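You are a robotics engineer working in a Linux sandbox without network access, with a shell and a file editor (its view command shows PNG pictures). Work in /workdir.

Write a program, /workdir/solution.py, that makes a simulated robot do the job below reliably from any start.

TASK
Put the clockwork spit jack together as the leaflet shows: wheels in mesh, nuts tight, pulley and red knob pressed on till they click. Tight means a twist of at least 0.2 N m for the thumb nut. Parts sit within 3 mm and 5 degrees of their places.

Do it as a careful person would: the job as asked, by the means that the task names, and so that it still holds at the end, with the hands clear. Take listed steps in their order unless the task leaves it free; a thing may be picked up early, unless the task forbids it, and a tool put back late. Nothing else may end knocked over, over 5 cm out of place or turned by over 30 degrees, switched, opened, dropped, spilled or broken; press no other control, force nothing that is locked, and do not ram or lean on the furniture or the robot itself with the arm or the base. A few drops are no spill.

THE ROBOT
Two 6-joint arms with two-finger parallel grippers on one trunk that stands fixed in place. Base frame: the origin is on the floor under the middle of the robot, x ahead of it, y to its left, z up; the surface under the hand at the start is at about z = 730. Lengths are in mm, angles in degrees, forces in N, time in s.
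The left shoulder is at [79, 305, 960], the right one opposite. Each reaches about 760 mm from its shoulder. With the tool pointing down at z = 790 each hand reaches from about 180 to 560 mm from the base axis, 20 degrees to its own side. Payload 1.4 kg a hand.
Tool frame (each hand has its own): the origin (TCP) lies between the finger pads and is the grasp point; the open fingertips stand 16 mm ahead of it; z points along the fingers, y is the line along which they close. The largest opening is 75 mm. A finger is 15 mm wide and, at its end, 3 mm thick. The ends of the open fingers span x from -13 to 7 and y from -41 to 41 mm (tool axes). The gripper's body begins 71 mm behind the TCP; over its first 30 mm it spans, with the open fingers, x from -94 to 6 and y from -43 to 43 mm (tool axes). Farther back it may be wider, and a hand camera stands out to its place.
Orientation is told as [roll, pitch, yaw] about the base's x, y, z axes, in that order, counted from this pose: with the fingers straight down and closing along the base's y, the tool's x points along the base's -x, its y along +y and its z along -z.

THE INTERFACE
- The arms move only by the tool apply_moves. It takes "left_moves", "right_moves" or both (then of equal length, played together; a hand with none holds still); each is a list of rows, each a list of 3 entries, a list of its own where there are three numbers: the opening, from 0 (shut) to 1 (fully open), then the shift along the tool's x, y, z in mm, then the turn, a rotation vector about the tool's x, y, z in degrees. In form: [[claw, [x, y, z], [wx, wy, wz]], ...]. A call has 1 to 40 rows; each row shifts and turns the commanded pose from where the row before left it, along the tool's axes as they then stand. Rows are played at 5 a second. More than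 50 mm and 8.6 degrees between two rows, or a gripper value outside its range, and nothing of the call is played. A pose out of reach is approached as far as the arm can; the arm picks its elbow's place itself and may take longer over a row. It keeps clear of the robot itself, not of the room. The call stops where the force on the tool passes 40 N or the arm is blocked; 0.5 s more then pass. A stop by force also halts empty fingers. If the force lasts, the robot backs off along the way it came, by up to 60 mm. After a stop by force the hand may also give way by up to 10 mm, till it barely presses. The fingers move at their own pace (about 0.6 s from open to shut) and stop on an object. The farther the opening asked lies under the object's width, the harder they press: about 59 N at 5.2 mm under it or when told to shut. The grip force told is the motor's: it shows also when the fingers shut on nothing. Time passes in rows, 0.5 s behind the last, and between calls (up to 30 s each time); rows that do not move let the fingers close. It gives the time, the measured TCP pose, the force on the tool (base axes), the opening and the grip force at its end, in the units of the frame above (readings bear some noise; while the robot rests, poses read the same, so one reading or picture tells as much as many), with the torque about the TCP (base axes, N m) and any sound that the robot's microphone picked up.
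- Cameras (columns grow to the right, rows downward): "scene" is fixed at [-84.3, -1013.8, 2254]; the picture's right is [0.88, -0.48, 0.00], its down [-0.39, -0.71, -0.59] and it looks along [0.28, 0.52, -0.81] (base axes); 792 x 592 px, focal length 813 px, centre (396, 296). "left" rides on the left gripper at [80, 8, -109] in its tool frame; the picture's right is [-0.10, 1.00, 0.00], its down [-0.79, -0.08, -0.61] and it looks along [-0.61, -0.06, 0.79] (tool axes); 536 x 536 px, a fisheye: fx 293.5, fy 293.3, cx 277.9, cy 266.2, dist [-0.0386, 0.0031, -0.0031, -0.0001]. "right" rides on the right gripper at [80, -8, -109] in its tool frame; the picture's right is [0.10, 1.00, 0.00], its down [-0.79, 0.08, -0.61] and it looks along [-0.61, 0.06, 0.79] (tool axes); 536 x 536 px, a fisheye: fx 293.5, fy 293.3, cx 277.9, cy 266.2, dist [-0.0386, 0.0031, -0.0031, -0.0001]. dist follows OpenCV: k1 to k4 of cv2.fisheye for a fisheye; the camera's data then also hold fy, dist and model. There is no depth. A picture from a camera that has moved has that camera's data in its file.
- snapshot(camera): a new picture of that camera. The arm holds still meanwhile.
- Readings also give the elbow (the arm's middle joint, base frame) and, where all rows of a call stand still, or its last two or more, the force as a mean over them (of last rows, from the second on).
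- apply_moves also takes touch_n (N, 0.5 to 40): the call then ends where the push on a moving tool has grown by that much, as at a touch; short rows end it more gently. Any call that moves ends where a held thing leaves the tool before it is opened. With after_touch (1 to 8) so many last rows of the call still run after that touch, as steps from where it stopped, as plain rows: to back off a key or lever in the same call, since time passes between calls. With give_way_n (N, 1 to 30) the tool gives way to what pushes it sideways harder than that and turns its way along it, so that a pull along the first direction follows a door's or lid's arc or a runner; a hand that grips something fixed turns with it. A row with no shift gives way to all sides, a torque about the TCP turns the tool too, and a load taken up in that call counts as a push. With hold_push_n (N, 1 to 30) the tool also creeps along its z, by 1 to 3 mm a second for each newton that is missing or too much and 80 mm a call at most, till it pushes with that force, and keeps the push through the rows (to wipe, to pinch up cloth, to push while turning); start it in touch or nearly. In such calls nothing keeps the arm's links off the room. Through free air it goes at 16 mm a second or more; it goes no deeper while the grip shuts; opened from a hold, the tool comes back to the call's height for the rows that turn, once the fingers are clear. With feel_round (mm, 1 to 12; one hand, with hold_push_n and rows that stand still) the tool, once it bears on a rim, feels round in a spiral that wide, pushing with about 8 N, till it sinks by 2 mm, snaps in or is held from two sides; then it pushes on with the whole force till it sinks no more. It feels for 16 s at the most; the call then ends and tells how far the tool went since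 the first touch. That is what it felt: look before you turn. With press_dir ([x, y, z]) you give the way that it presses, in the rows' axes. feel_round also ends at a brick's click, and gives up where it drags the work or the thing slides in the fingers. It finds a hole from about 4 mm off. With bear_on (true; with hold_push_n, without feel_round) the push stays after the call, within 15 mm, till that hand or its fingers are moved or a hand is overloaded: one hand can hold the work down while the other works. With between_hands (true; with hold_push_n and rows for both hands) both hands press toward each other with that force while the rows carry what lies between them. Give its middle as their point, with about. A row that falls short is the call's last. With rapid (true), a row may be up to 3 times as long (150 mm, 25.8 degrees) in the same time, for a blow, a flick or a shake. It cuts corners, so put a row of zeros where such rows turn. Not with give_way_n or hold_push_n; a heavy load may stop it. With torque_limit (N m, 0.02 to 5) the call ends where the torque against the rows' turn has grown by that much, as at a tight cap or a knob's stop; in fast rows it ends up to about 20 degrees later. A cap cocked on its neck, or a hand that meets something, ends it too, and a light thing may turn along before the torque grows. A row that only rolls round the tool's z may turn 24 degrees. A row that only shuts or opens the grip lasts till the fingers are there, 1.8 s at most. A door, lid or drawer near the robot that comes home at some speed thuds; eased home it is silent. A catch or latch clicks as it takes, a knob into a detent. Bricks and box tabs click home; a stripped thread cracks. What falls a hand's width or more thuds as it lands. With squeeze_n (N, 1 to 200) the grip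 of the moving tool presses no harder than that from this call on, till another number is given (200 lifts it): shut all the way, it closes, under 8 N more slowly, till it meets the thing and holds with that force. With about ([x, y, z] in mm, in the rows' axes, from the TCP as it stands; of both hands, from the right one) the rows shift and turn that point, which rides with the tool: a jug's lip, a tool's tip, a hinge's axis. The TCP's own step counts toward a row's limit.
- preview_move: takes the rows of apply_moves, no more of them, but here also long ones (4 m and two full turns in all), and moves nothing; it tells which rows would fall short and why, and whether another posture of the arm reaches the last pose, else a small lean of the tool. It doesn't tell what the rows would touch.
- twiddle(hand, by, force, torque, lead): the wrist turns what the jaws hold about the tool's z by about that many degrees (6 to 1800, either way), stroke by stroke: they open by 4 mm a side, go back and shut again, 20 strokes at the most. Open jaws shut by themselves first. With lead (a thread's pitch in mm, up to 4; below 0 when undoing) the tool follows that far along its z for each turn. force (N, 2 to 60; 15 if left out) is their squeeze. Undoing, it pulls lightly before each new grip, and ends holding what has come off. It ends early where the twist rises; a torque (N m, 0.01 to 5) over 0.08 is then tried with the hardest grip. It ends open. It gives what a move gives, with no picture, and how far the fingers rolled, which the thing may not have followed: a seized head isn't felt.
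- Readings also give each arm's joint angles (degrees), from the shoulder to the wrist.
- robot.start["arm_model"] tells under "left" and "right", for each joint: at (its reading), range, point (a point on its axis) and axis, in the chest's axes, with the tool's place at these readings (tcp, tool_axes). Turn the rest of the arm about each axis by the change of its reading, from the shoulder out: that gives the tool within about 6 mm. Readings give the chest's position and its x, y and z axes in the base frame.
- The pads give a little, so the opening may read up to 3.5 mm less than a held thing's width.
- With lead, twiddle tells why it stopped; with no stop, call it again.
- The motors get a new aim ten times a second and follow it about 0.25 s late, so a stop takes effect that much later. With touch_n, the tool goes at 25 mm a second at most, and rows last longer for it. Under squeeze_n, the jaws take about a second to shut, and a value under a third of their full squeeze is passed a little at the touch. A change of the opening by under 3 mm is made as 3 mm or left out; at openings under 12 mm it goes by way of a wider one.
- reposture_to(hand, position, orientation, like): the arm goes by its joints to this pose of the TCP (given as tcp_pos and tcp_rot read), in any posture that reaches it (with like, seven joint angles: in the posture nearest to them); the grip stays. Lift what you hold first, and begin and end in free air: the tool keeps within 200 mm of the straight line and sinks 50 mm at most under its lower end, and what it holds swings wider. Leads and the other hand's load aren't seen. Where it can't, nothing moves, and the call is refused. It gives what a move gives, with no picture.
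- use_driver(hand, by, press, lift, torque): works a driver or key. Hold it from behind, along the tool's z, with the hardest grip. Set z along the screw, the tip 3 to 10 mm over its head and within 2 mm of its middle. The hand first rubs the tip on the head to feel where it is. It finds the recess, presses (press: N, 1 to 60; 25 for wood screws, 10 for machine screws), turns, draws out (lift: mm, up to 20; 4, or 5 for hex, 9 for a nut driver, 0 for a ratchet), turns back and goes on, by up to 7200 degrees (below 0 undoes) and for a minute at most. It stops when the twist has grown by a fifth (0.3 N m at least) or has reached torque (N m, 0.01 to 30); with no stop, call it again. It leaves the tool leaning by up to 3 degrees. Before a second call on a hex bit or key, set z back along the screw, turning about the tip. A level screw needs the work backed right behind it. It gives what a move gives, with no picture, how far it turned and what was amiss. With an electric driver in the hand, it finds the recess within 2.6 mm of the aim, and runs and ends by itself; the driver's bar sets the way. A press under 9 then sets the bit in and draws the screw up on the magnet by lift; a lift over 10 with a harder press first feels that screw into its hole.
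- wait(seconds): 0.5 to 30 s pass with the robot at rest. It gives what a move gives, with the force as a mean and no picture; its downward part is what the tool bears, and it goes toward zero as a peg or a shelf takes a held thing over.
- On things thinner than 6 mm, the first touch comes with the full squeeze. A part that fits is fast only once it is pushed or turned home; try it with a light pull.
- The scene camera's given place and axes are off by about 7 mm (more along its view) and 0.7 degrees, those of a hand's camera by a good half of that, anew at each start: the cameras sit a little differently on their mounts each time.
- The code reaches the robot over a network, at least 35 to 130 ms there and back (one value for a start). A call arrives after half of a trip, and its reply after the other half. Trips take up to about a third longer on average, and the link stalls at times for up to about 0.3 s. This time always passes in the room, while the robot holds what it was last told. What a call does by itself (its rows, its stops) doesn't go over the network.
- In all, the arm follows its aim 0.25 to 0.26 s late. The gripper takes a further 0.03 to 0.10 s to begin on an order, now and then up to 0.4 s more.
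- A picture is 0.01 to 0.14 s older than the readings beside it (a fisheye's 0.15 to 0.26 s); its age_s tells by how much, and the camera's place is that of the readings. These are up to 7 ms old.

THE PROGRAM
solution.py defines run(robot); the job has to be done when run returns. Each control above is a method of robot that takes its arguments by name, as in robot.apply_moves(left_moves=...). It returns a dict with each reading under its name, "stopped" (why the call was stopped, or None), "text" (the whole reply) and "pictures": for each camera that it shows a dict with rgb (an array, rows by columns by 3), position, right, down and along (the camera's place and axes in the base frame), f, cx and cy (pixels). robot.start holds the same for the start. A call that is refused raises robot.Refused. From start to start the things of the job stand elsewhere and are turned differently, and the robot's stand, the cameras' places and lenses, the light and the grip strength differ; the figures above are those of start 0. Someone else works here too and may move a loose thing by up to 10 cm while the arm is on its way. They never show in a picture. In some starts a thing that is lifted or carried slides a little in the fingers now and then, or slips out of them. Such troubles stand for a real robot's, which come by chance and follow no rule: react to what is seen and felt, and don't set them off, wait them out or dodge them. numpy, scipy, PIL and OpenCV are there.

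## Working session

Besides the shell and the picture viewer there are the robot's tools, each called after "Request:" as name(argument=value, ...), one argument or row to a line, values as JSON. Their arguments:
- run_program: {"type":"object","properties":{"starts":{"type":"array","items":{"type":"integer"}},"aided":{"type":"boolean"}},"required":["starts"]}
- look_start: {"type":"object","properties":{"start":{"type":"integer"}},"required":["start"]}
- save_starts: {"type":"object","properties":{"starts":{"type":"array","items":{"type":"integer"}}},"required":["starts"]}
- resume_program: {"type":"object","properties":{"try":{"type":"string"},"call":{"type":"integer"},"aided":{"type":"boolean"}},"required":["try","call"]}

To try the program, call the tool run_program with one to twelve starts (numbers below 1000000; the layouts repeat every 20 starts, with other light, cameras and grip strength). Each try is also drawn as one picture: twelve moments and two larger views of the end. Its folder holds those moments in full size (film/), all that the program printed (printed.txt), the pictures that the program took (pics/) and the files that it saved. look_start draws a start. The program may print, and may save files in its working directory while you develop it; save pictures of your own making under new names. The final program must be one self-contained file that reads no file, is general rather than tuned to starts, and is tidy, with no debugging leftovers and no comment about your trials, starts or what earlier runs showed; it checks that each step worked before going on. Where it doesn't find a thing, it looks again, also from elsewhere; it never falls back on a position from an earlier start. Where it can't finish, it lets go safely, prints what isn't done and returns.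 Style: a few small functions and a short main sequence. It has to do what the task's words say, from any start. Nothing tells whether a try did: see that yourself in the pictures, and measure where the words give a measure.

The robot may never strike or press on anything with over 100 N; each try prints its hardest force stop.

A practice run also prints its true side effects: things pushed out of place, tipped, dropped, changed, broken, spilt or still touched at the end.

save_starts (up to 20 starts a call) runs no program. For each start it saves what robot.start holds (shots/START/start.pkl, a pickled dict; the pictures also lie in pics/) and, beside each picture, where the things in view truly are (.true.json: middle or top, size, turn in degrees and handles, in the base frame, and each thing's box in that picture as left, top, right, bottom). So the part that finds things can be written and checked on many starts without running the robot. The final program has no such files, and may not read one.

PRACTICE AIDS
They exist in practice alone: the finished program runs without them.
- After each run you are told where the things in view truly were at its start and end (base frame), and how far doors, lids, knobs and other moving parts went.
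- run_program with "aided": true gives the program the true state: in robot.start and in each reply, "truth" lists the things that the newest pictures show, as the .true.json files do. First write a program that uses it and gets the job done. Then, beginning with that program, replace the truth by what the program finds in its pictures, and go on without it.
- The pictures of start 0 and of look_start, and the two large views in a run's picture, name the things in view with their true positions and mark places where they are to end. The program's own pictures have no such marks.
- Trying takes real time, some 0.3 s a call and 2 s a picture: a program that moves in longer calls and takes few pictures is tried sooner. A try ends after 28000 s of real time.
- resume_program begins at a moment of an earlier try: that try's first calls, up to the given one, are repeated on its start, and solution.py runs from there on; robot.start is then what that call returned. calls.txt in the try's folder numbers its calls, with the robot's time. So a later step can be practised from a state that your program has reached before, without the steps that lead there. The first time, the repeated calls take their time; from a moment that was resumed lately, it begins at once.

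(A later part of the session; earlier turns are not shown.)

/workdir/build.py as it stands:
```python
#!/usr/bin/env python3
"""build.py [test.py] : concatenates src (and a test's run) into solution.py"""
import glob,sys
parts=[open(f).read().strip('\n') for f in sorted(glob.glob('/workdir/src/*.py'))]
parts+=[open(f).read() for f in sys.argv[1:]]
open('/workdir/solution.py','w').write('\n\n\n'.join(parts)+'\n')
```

View /workdir/v/m.png

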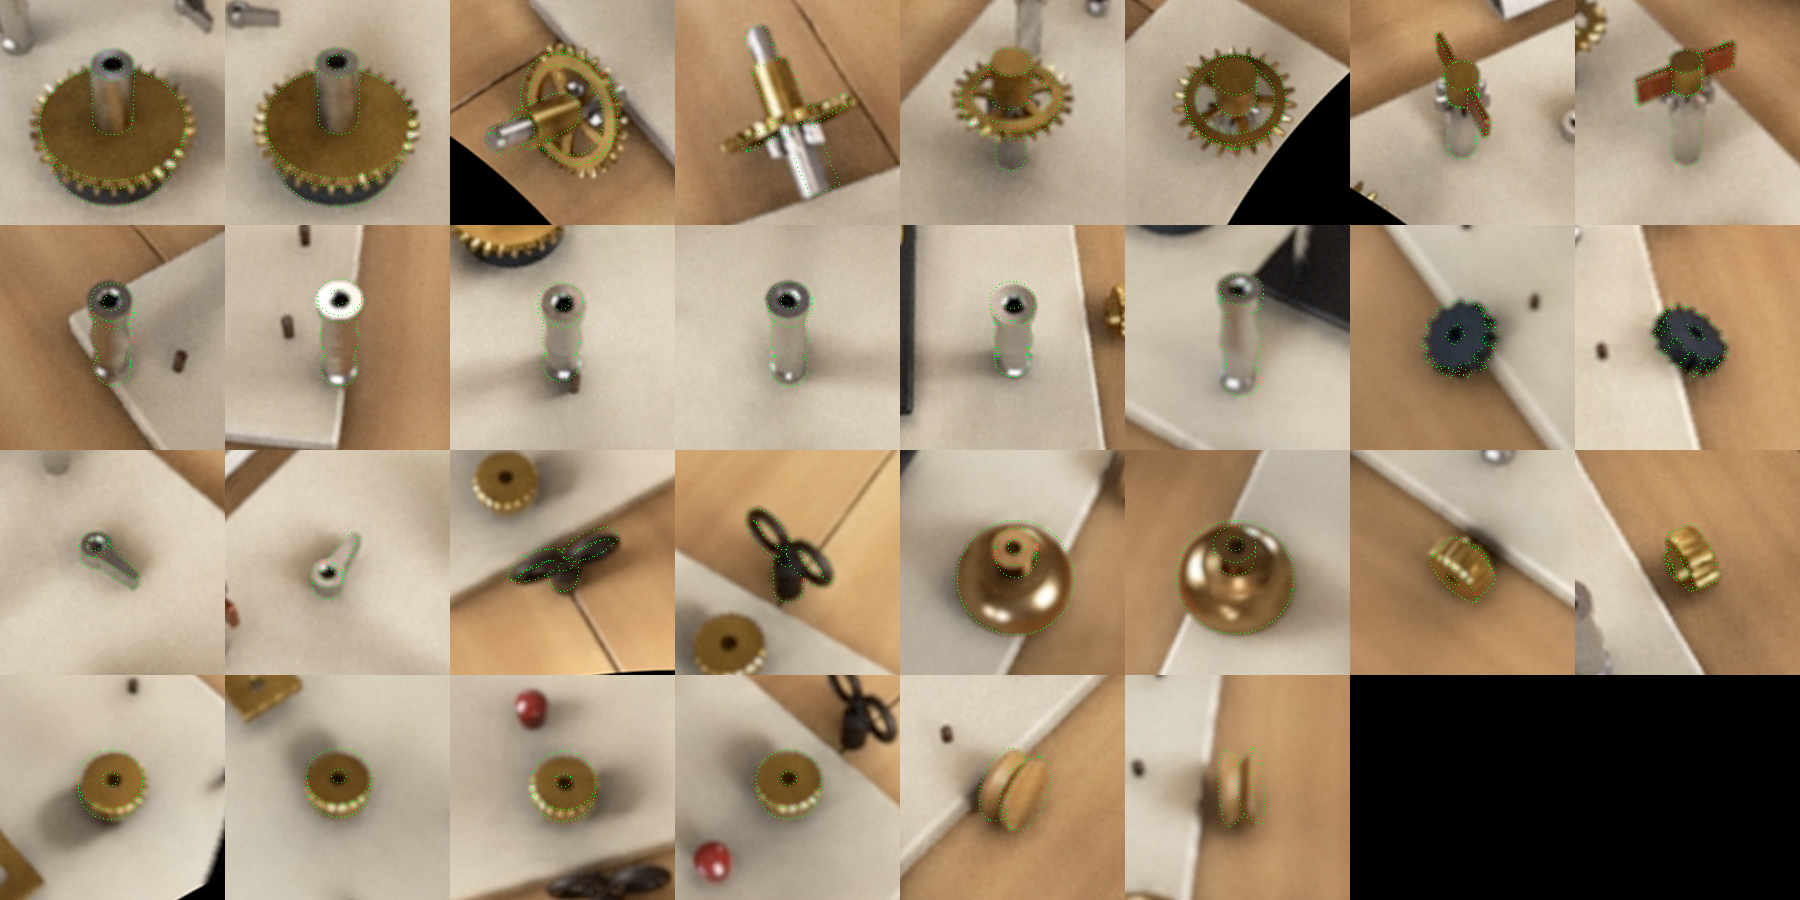

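```bash
cd /workdir; ls; wc -l src/*.py t/*.py dev.py build.py
```

```text
_s.py
_t.py
_t2.py
_t3.py
_t4.py
ba.py
base.py
build.py
dev.py
errm.py
kin.py
m_frame.py
m_grip.py
m_grip2.py
m_parts.py
meas.py
mont.py
pics
runs
sheet.py
shots
solution.py
src
start0
summ.py
t
v
   13 src/05_head.py
   95 src/10_geometry.py
  122 src/20_shapes.py
   67 src/25_models.py
   66 src/27_kinds.py
  107 src/30_views.py
  186 src/40_arm.py
   26 src/50_fit.py
   98 src/55_calib.py
  134 src/57_find.py
  158 src/60_bench.py
   77 src/65_plan.py
   74 src/70_handle.py
   75 src/75_seat.py
   80 t/common.py
   26 t/data.py
   27 t/data2.py
   12 t/e1.py
   24 t/e2.py
   12 t/e3.py
   29 t/e4.py
   15 t/e5.py
   16 t/e6.py
   24 t/settle.py
    4 t/wr.py
  148 dev.py
    6 build.py
 1721 total
```

```bash
cd /workdir; cat src/05_head.py src/10_geometry.py src/20_shapes.py src/25_models.py src/27_kinds.py
```

```text
from collections import namedtuple
from contextlib import suppress
from functools import cache, cached_property, lru_cache
from itertools import product

import cv2
import numpy as np
from numpy.lib.stride_tricks import sliding_window_view
from scipy.spatial.distance import cdist
from scipy.spatial.transform import Rotation

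LENS_CIRCLE = 300
BRASS, STEEL, BLACK, BLUE, COPPER, BRONZE, BEECH, RED, MAT, WOOD, FINGER, PEG = range(12)
# ---------------------------------------------------------------- geometry

UP = np.array([0.0, 0.0, 1.0])


def unit(v):
    return v / np.maximum(np.linalg.norm(v, axis=-1, keepdims=True), 1e-12)


def turn(axis, degrees=1.0):
    """Rotation matrix for the rotation vector axis * degrees."""
    return cv2.Rodrigues(np.radians(np.asarray(axis, float) * degrees))[0]


def turn_of(R):
    """Rotation vector of a matrix, in degrees."""
    return Rotation.from_matrix(R[:3, :3]).as_rotvec(degrees=True)


def pose(p=(0, 0, 0), R=None):
    T = np.eye(4)
    T[:3, 3] = p
    if R is not None:
        T[:3, :3] = R
    return T


def inverse(T):
    return pose(-T[:3, :3].T @ T[:3, 3], T[:3, :3].T)


def carry(T, points):
    return np.asarray(points, float) @ T[:3, :3].T + T[:3, 3]


def nudged(T, step, about=None):
    """T shifted by step[:3] (mm) and turned by step[3:] (degrees) about a point, all in outer axes."""
    about = T[:3, 3] if about is None else about
    R = turn(step[3:])
    return pose(about + step[:3] + R @ (T[:3, 3] - about), R @ T[:3, :3])


def gap(A, B):
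    """The step that takes pose B to pose A."""
    return np.r_[A[:3, 3] - B[:3, 3], turn_of(A[:3, :3] @ B[:3, :3].T)]


def swing(a, b):
    """The least rotation that takes direction a to direction b."""
    axis = np.cross(a, b)
    angle = np.degrees(np.arctan2(np.linalg.norm(axis), a @ b))
    return turn(unit(axis if np.linalg.norm(axis) > 1e-9 else np.cross(a, [0.6, 0.8, 0.0])), angle)


def angle_between(a, b):
    return np.degrees(np.arccos(np.clip(unit(a) @ unit(b), -1, 1)))


def heading(v):
    return np.degrees(np.arctan2(v[1], v[0]))


def wrap(angle, period=360.0):
    return (angle + period / 2) % period - period / 2


def spin(axis, degrees, vectors):
    """Each vector turned about one unit axis by its own angle."""
    angle, vectors = np.radians(degrees)[..., None], np.asarray(vectors, float)
    along = (vectors @ axis)[..., None] * axis
    return along + (vectors - along) * np.cos(angle) + np.cross(axis, vectors) * np.sin(angle)


def spun(axis, a, b):
    """The angles about a unit axis that take the vectors a toward the vectors b."""
    return np.degrees(np.arctan2(np.cross(a, b) @ axis, (a * b).sum(-1) - (a @ axis) * (b @ axis)))


def raised(T, height):
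    return pose([0, 0, height]) @ T


def level(T, height):
    return pose([*T[:2, 3], height], turn(UP, heading(T[:3, 0])))


def lever(offset):
    """Takes a step about one point to the same step about a point that lies off it by offset."""
    A = np.eye(6)
    A[:3, 3:] = np.radians(np.cross(np.eye(3), offset)).T
    return A


def carry_all(poses, points):
    return points @ poses[:, :3, :3].transpose(0, 2, 1) + poses[:, None, :3, 3]
# ---------------------------------------------------------------- shapes of things

Piece = namedtuple("Piece", "edges sharp solids patches")    # an edge: its ends and the normals of both its faces


class Shape:
    """A rigid thing: edges that a camera may see, convex solids that hide what lies behind them, and a skin."""

    def __init__(self, *pieces):
        self.edges, self.sharp = np.concatenate([p.edges for p in pieces]), np.concatenate([p.sharp for p in pieces])
        self.patches, solids = [q for p in pieces for q in p.patches], [s for p in pieces for s in p.solids]
        self.planes = np.concatenate([planes for planes, _ in solids])
        self.first = np.cumsum([0] + [len(planes) for planes, _ in solids[:-1]])
        self.stuff = np.array([stuff for _, stuff in solids])
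        self.corners = self.edges[:, 0]
        self.middle = (self.corners.min(0) + self.corners.max(0)) / 2
        self.radius = np.linalg.norm(self.corners - self.middle, axis=1).max()

    def placed(self, T):
        """The thing as a piece of a larger one."""
        edges = self.edges @ T[:3, :3].T + np.outer([1, 1, 0, 0], T[:3, 3])
        solids = zip(np.split(self.planes * [1, 1, 1, -1] @ inverse(T) * [1, 1, 1, -1], self.first[1:]), self.stuff)
        return Piece(edges, self.sharp, list(solids), carry(T, self.patches))

    def distance(self, points):
        """About how far points in the thing's own axes lie outside it."""
        heights = self.planes[:, :3].astype(np.float32) @ points.T.astype(np.float32) - self.planes[:, 3:].astype(np.float32)
        return np.maximum.reduceat(heights, self.first).min(0)

    @cache
    def skin(self, spacing):
        """Points all over the surface, about so far apart."""
        def between(a, b):
            return np.linspace(a, b, int(np.linalg.norm(b - a, axis=-1).max() / spacing) + 2)

        points = np.concatenate([self.corners, *[between(*between(*patch).transpose(1, 0, 2)).reshape(-1, 3) for patch in self.patches]])
        return points[np.unique(np.round(points / spacing) @ [1, 2e3, 4e6], return_index=True)[1]].astype(np.float32)

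    def outline(self, T, eye, spacing):
        """Points and directions along the edges that face the eye, about one to each spacing."""
        a, b, n1, n2 = self.edges.transpose(1, 0, 2)
        look = carry(inverse(T), eye) - a
        one, two = (look * n1).sum(1) > 0, (look * n2).sum(1) > 0
        shown = (one != two) | (self.sharp & one)
        a, step = a[shown], (b - a)[shown]
        ends = np.cumsum(np.linalg.norm(np.cross(step, unit(look[shown])), axis=1))
        at = np.arange(spacing / 2, ends[-1], spacing)
        i = np.searchsorted(ends, at)
        share = 1 - (ends[i] - at) / np.diff(np.r_[0, ends])[i]
        return carry(T, a[i] + step[i] * share[:, None]), unit(step[i]) @ T[:3, :3].T

    def cast(self, T, eye, rays):
        """How far each ray from the eye goes till it meets the thing (inf if never), and the stuff it meets."""
        eye, rays = carry(inverse(T), eye), rays @ T[:3, :3]
        depth, stuff = np.full(len(rays), np.inf), np.full(len(rays), -1)
        near = np.linalg.norm(np.cross(rays, self.middle - eye), axis=1) < self.radius
        if near.any():
            rate = (self.planes[:, :3] @ rays[near].T).astype(np.float32) + np.float32(1e-9)
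            reach = (self.planes[:, 3] - self.planes[:, :3] @ eye).astype(np.float32)[:, None] / rate
            enter = np.maximum.reduceat(np.where(rate < 0, reach, 0), self.first)
            leave = np.minimum.reduceat(np.where(rate > 0, reach, np.inf), self.first)
            enter[enter >= leave] = np.inf
            depth[near] = enter.min(0)
            stuff[near] = np.where(np.isfinite(depth[near]), self.stuff[enter.argmin(0)], -1)
        return depth, stuff


def stack(rings, stuff, solid=True):
    """A piece whose skin runs through rings of points, from below to above, each counter-clockwise."""
    rings = np.asarray(rings, float)
    beside = np.roll(rings, -1, 1)
    sides = unit(np.cross(beside[1:] - rings[:-1], rings[1:] - beside[:-1]))
    lids = [unit(np.cross(r, np.roll(r, -1, 0)).sum(0)) for r in rings]
    faces = np.concatenate([[np.tile(-lids[0], (rings.shape[1], 1))], sides, [np.tile(lids[-1], (rings.shape[1], 1))]])
    edges = np.concatenate([np.stack([rings, beside, faces[:-1], faces[1:]], 2).reshape(-1, 4, 3),
                            np.stack([rings[:-1], rings[1:], np.roll(sides, 1, 1), sides], 2).reshape(-1, 4, 3)])
    solids = []
    for k in range(len(sides) if solid else 0):
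        if (rings[k + 1].mean(0) - rings[k].mean(0)) @ lids[k] > 0.05:
            normals = np.vstack([sides[k], -lids[k], lids[k + 1]])
            solids.append((np.c_[normals, (rings[k:k + 2].reshape(-1, 3) @ normals.T).max(0)], stuff))
    closed = np.concatenate([0 * rings[:1] + rings[0].mean(0), rings, 0 * rings[:1] + rings[-1].mean(0)])
    pairs = np.stack([closed, np.roll(closed, -1, 1)], 2)
    return Piece(edges, (edges[:, 2] * edges[:, 3]).sum(1) < 0.6, solids, np.stack([pairs[:-1], pairs[1:]], 2).reshape(-1, 2, 2, 3))


def lathe(profile, stuff, at=(0, 0), T=np.eye(4), sides=20, solid=True):
    """A round piece about an upright axis; the profile lists radius, height, radius, height and so on."""
    angles = (np.arange(sides) + 0.5) * 2 * np.pi / sides
    ring = np.c_[np.cos(angles), np.sin(angles), 0 * angles] / np.cos(np.pi / sides) ** 0.7
    return stack([carry(T, ring * r + [*at, z]) for r, z in np.reshape(profile, (-1, 2))], stuff, solid)


def slab(polygon, low, high, stuff, T=np.eye(4)):
    return stack([carry(T, [[x, y, z] for x, y in polygon]) for z in (low, high)], stuff)


def block(x0, x1, y0, y1, low, high, stuff, T=np.eye(4)):
    return slab([(x0, y0), (x1, y0), (x1, y1), (x0, y1)], low, high, stuff, T)


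def hole(radius, z, at=(0, 0), facing=1, sides=20):
    """The rim of a bore in a face that looks up (facing 1) or down (-1)."""
    edges = lathe([radius, z, radius, z + 1], 0, at, sides=sides).edges[:sides]
    edges[:, 2:] = facing * UP
    return Piece(edges, np.ones(sides, bool), [], [])


def rounded(piece):
    """A piece whose creases don't show."""
    return piece._replace(sharp=piece.sharp & False)


def unseen(piece):
    """A piece that takes up room, but whose edges are too ragged to look for."""
    return rounded(piece)._replace(edges=piece.edges * [[1], [1], [0], [0]])


def ring(major, minor, T, stuff):
    """A ring about T's z axis."""
    section = [[major + minor * np.cos(a), 0, -minor * np.sin(a)] for a in np.arange(8) * np.pi / 4]
    return rounded(stack([carry(T @ pose(R=turn(UP, angle)), section) for angle in range(0, 361, 24)], stuff))
TABLE_TOP, MAT_TOP = 730.0, 742.0
TABLE_HALF = np.array([355, 590])    # how far the table goes from the mat's middle
PLATE = 13.0    # height of the frame's plate top over its feet
STUDS = [(-88.0, 40.0), (-88.0, -40.0), (90.0, 0.0)]
ARBOR, PINS = (-52.9, 0.0), [(-12.8, 9.0), (18.3, -6.9), (46.9, 5.0)]

FRAME = Shape(rounded(block(-107.1, 107.3, -57.4, 57.2, 7.6, 12.4, BLACK)), block(-25.3, 49.6, -51.8, -38.3, 12.4, 12.7, BRASS),
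              *[lathe([2.7, 12.4, 2.7, 84.5, 1.3, 86.2], STEEL, at, sides=12) for at in STUDS],
              *[lathe([3, 12.4, 3, 57.7, 1.6, 60.1], STEEL, at, sides=12) for at in PINS],
              lathe([4, 12.4, 4, 74.5], STEEL, ARBOR, sides=12), block(ARBOR[0] - 3, ARBOR[0] + 3, -3, 3, 74.5, 94.4, STEEL))
PEGS = [(-97.7, -267.1, 6), (-97.7, -208.5, 6), (-97.7, -151, 6), (-29.4, -321.6, 9.5), (-96.7, 159.7, 7), (-96.7, 217.7, 7), (-96.7, 279.9, 13),
        (-96.7, 335.4, 13), (-96.7, 390.5, 13), (-34.5, 418.6, 13), (-29.4, 354.7, 13), (-24.4, 272.2, 13), (-4.4, 180, 13)]
BLOCKS = (40.6, -324.3, 12)    # where the bridge lies on its two blocks
MAT_SHAPE = Shape(rounded(block(-124.2, 124.2, -440, 440, -10, -0.2, MAT)), *[unseen(block(12, 70, y - 6, y + 6, 0, 12, PEG)) for y in (-393, -236)],
                  *[rounded(lathe([2.5, 0, 2.5, height - 1, 1.5, height], PEG, (x, y), sides=8)) for x, y, height in PEGS])
LEAFLET = Shape(stack([[[x, y, z] for x, y in [(front, -500), (300, -500), (300, 500), (front, 500)]] for front, z in ((160, 0), (250, 300))], MAT))
PLATFORM = Shape(block(140, 164, -440, 440, 800, 895, BLACK))    # the front of the robot's own
DECK = PLATE + 56 + 4.9    # height of the bridge's top
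PAWL_PIN, BELL_POST = (-80.1, -8.1), (44.5, 0.0)
ON_EDGE = turn([1, 0, 0], 90)


def wheel(inner, root, tip, low, high):
    return [lathe([root, low, root, high], BRASS, sides=28), hole(inner, high), unseen(lathe([tip, low + 1, tip, high - 1], BRASS, solid=False))]


def saw(tip, root, height):
    outline = [radius * turn(UP, 30 * k + lead)[:, 0] for k in range(12) for radius, lead in ((root, -1), (tip, 0))]
    return stack([np.add(outline, z * UP) for z in (0, height)], BLUE, solid=False)


BARREL = Shape(lathe([26.3, 0, 26.3, 18], BLACK, sides=28), lathe([29.4, 18, 29.4, 23.5], BRASS, sides=28), lathe([8, 23.5, 8, 55], STEEL),
               hole(4, 55), unseen(lathe([34, 19, 34, 23], BRASS, solid=False)))
LARGE_WHEEL = Shape(lathe([6.3, 0, 6.3, 27], STEEL), unseen(lathe([10.5, 18, 10.5, 24], STEEL)), *wheel(19, 23.3, 28, 27, 31),
                    lathe([7.8, 31, 7.8, 55], BRASS), lathe([4.9, 55, 4.9, 69, 3.6, 71], STEEL))
SMALL_WHEEL = Shape(lathe([6.3, 0, 6.3, 34], STEEL), unseen(lathe([10.5, 26, 10.5, 32], STEEL)), *wheel(15, 19.3, 24, 34, 38),
                    lathe([7.8, 38, 7.8, 55], BRASS))
FLY = Shape(lathe([6.2, 0, 6.2, 43], STEEL), unseen(lathe([10.5, 33, 10.5, 40], STEEL)), lathe([6.2, 43, 6.2, 55], BRASS),
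            block(6.2, 21.2, -0.9, 0.9, 43, 55, COPPER), block(-21.2, -6.2, -0.9, 0.9, 43, 55, COPPER))
PILLAR = Shape(lathe([7.9, 0, 7.9, 5, 6.3, 7, 6.3, 14, 7.6, 28, 6.3, 42, 6.3, 49, 7.9, 51, 7.9, 56], STEEL), hole(3.3, 56), hole(3.3, 0, facing=-1))
BRIDGE = Shape(block(-102, -72.1, -51.8, 51.8, 0, 4.9, BRASS), block(-72.1, 104.3, -18.4, 18.9, 0, 4.9, BRASS),
               *[hole(3.5, 4.9, at) for at in STUDS], hole(4.5, 4.9, ARBOR), hole(5.9, 4.9, PINS[0]),
               lathe([2.5, 4.9, 2.5, 16.5, 1.3, 18], STEEL, PAWL_PIN, sides=12), lathe([4.8, 4.9, 4.8, 26.2], STEEL, BELL_POST, sides=12),
               lathe([2.9, 26.2, 2.9, 43.5, 1.5, 45.2], STEEL, BELL_POST, sides=12))
NUT = Shape(lathe([6, 0, 6, 4], BRASS), lathe([12.6, 4, 12.6, 15], BRASS), hole(3, 15), hole(3, 0, facing=-1))
RATCHET = Shape(saw(15.8, 13.2, 9), unseen(lathe([13, 0, 13, 9], BLUE)), hole(3.7, 9, sides=4), hole(3.7, 0, facing=-1, sides=4))
PAWL = Shape(lathe([6, 0, 6, 9], STEEL), slab([(4, -4), (22.3, -1.5), (22.3, 1.5), (4, 4)], 0, 9, STEEL), hole(2.9, 9), hole(2.9, 0, facing=-1))
KEY = Shape(lathe([6.2, 0, 6.2, 20, 4, 24], BLACK), *[ring(9, 2.3, pose([x, 0, 31.2], ON_EDGE), BLACK) for x in (-11.1, 11.1)])
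PULLEY = Shape(lathe([15.1, 0, 15.1, 1.2, 10.5, 6.5, 15.1, 11.8, 15.1, 13], BEECH, sides=24), hole(5, 0, facing=-1))
BELL = Shape(lathe([24.7, 0, 24.2, 5, 22.7, 10, 19, 15, 12.5, 18.5, 7.9, 19.6], BRONZE, sides=28), lathe([7.9, 19.6, 7.9, 30.4], BRONZE), hole(3.1, 30.4))
KNOB = Shape(lathe([6.6, 0, 6.6, 12, 4.4, 14.8, 1.8, 15.7], RED), hole(3, 0, facing=-1))

# A finger from root to tip: height along the tool's z, far and near side (x), inner and outer face (y).
FINGER_RINGS = [(-63.7, -75, 8.5, 5.0, 23.6), (-51.2, -54.5, 9.2, 1.8, 21.7), (-12.6, -26, 8.0, 0.4, 6.7), (9, -8, 7.5, 0, 3.3),
                (16, -2.8, 6.8, 0, 2.5)]
PALM = Shape(block(-100, 12, -66, 66, -130, -61, FINGER))
WRIST = Shape(block(-96, 9, -62, 62, -105, -61, FINGER), lathe([45, -260, 45, -105], FINGER, (-44, 0), sides=8),
              block(0, 70, -20, 20, -150, -115, FINGER), block(62, 106, -28, 28, -140, -95, FINGER))


@cache
def fingers(opening, margin=0.0):
    """Both fingers in the tool's axes, thicker by a margin on all sides."""
    return Shape(*[stack([[[x, side * (opening / 2 + y), z + margin * (z > 0)]
                           for x, y in [(far - margin, inner - margin), (near + margin, inner - margin),
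                                        (near + margin, outer + margin), (far - margin, outer + margin)][::side]]
                          for z, far, near, inner, outer in FINGER_RINGS], FINGER) for side in (1, -1)])
# ---------------------------------------------------------------- the parts, and how they can be held

Grasp = namedtuple("Grasp", "T width flaw")    # the tool's pose in the part's axes, the width held, and what speaks against it
Hold = namedtuple("Hold", "low high width floor azimuths at", defaults=(0, [0], (0, 0)))    # an upright band that the pads may take
PAD_POINTS = np.array([[2.0, 0, 11], [0, 0, 7], [-1, 0, 2]])
FINGERS_DOWN = np.diag([-1.0, 1.0, -1.0])
ROUND = range(0, 360, 10)


def leaning(azimuth, pitch):
    """The tool's axes with the fingers pointing so far off straight down, toward the azimuth."""
    return turn(UP, azimuth) @ turn([0, 1, 0], -pitch) @ FINGERS_DOWN


class Kind:
    """A sort of part. Spins are the turns about its axis that change nothing."""

    def __init__(self, name, shape, weight, holds, spins=ROUND, lying=False):
        self.name, self.shape, self.weight, self.holds, self.lying = name, shape, weight, holds, lying
        self.spins = np.array([pose(R=turn(UP, angle)) for angle in spins])

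    def nearest(self, T, like):
        """T at the spin that comes nearest to another pose."""
        M = inverse(T) @ like
        angle, period = np.degrees(np.arctan2(M[1, 0] - M[0, 1], M[0, 0] + M[1, 1])), 360 / len(self.spins)
        return T @ pose(R=turn(UP, angle if len(self.spins) == len(ROUND) else round(angle / period) * period))

    @cached_property
    def grasps(self):
        found = []
        for (rank, hold), pitch, pad in product(enumerate(self.holds), range(-140, 141, 10) if self.weight < 3 else range(-20, 61, 10), PAD_POINTS):
            R, middle = leaning(0, pitch), (hold.low + hold.high) / 2
            heights = (fingers(0).corners - pad) @ R[2]
            height = max(middle, hold.floor + 2 - heights.min()) if abs(pitch) <= 90 else min(middle, hold.high - 2 - heights.max())
            line = pad + np.outer(np.arange(hold.low, hold.high, 0.5) - height, R[2])
            contact = 0.5 * (fingers(0).distance(line + [0, 1, 0]) < 0).sum()
            for azimuth in hold.azimuths if contact >= 4 else []:
                T = pose([*hold.at, height], leaning(azimuth, pitch)) @ pose(-pad)
                skin = carry(inverse(T), self.shape.skin(2.5 if self.weight < 3 else 5.0))
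                if fingers(round(hold.width) + 5).distance(skin).min() > 1 and WRIST.distance(skin).min() > 5:
                    found.append(Grasp(T, hold.width, 0.3 * rank + 6 / contact + pad[2] / 20))
        return found


frame = Kind("frame", FRAME, 12.3, [Hold(28, 58, 6, 22, ROUND[::2], PINS[0])], [0])
barrel = Kind("spring barrel", BARREL, 2.0, [Hold(34, 55, 16, 26)])
large_wheel = Kind("large wheel", LARGE_WHEEL, 1.0, [Hold(37, 55, 15.6, 33), Hold(55, 69, 9.8, 55)])
small_wheel = Kind("small wheel", SMALL_WHEEL, 0.7, [Hold(38, 55, 15.6, 39)])
fly = Kind("fly", FLY, 0.5, [Hold(43, 55, 12.4, 43.5, (0, 180))], (0, 180))
pillar = Kind("pillar", PILLAR, 0.5, [Hold(28, 56, 15.6), Hold(49, 56, 15.8), Hold(22, 34, 15.2)], lying=True)
bridge = Kind("bridge", BRIDGE, 3.0, [Hold(0, 4.9, 37.3, -12, (0, 180), (-22, 0.2)), Hold(4.9, 26.2, 9.6, 5, ROUND[::2], BELL_POST)], [0])
nut = Kind("thumb nut", NUT, 0.4, [Hold(4, 15, 25.2, 1)], lying=True)
ratchet = Kind("ratchet", RATCHET, 0.3, [Hold(0, 9, 31.6, 0, (0, 30, 60))], range(0, 360, 90), lying=True)
pawl = Kind("pawl", PAWL, 0.1, [Hold(0, 9, 12, 0, (0, 180, 20, 200, -20, 160, 40, 220))], [0])
key = Kind("key", KEY, 0.3, [Hold(25, 38, 4.6, 25, (0, 180)), Hold(0, 20, 12.4, 0, (0, 180))], (0, 180))
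pulley = Kind("pulley", PULLEY, 0.1, [Hold(0, 13, 30.2)], lying=True)
bell = Kind("bell", BELL, 0.8, [Hold(19.6, 30.4, 15.8, 19.5)])
knob = Kind("red knob", KNOB, 0.05, [Hold(0, 12, 13.2)], lying=True)
KINDS = [frame, barrel, large_wheel, small_wheel, fly, pillar, bridge, nut, ratchet, pawl, key, pulley, bell, knob]

Seat = namedtuple("Seat", "kind at height lead yaws", defaults=[[0]])    # in the frame's axes; lead is the length of its peg
SEATS = [Seat(barrel, ARBOR, PLATE, 82), Seat(large_wheel, PINS[0], PLATE, 47.6), Seat(small_wheel, PINS[1], PLATE, 47.6),
         Seat(fly, PINS[2], PLATE, 47.6, range(0, 180, 15)), *[Seat(pillar, at, PLATE, 74.2) for at in STUDS],
         Seat(bridge, (0, 0), DECK - 4.9, 26), *[Seat(nut, at, DECK, 13.3) for at in STUDS],
         Seat(ratchet, ARBOR, DECK, 21.1), Seat(pawl, PAWL_PIN, DECK, 13.1, [-25]), Seat(key, ARBOR, DECK + 9, 12.1),
         Seat(pulley, PINS[0], DECK + 1, 9.1), Seat(bell, BELL_POST, DECK + 3, 19), Seat(knob, BELL_POST, DECK + 33.4, 7)]
```

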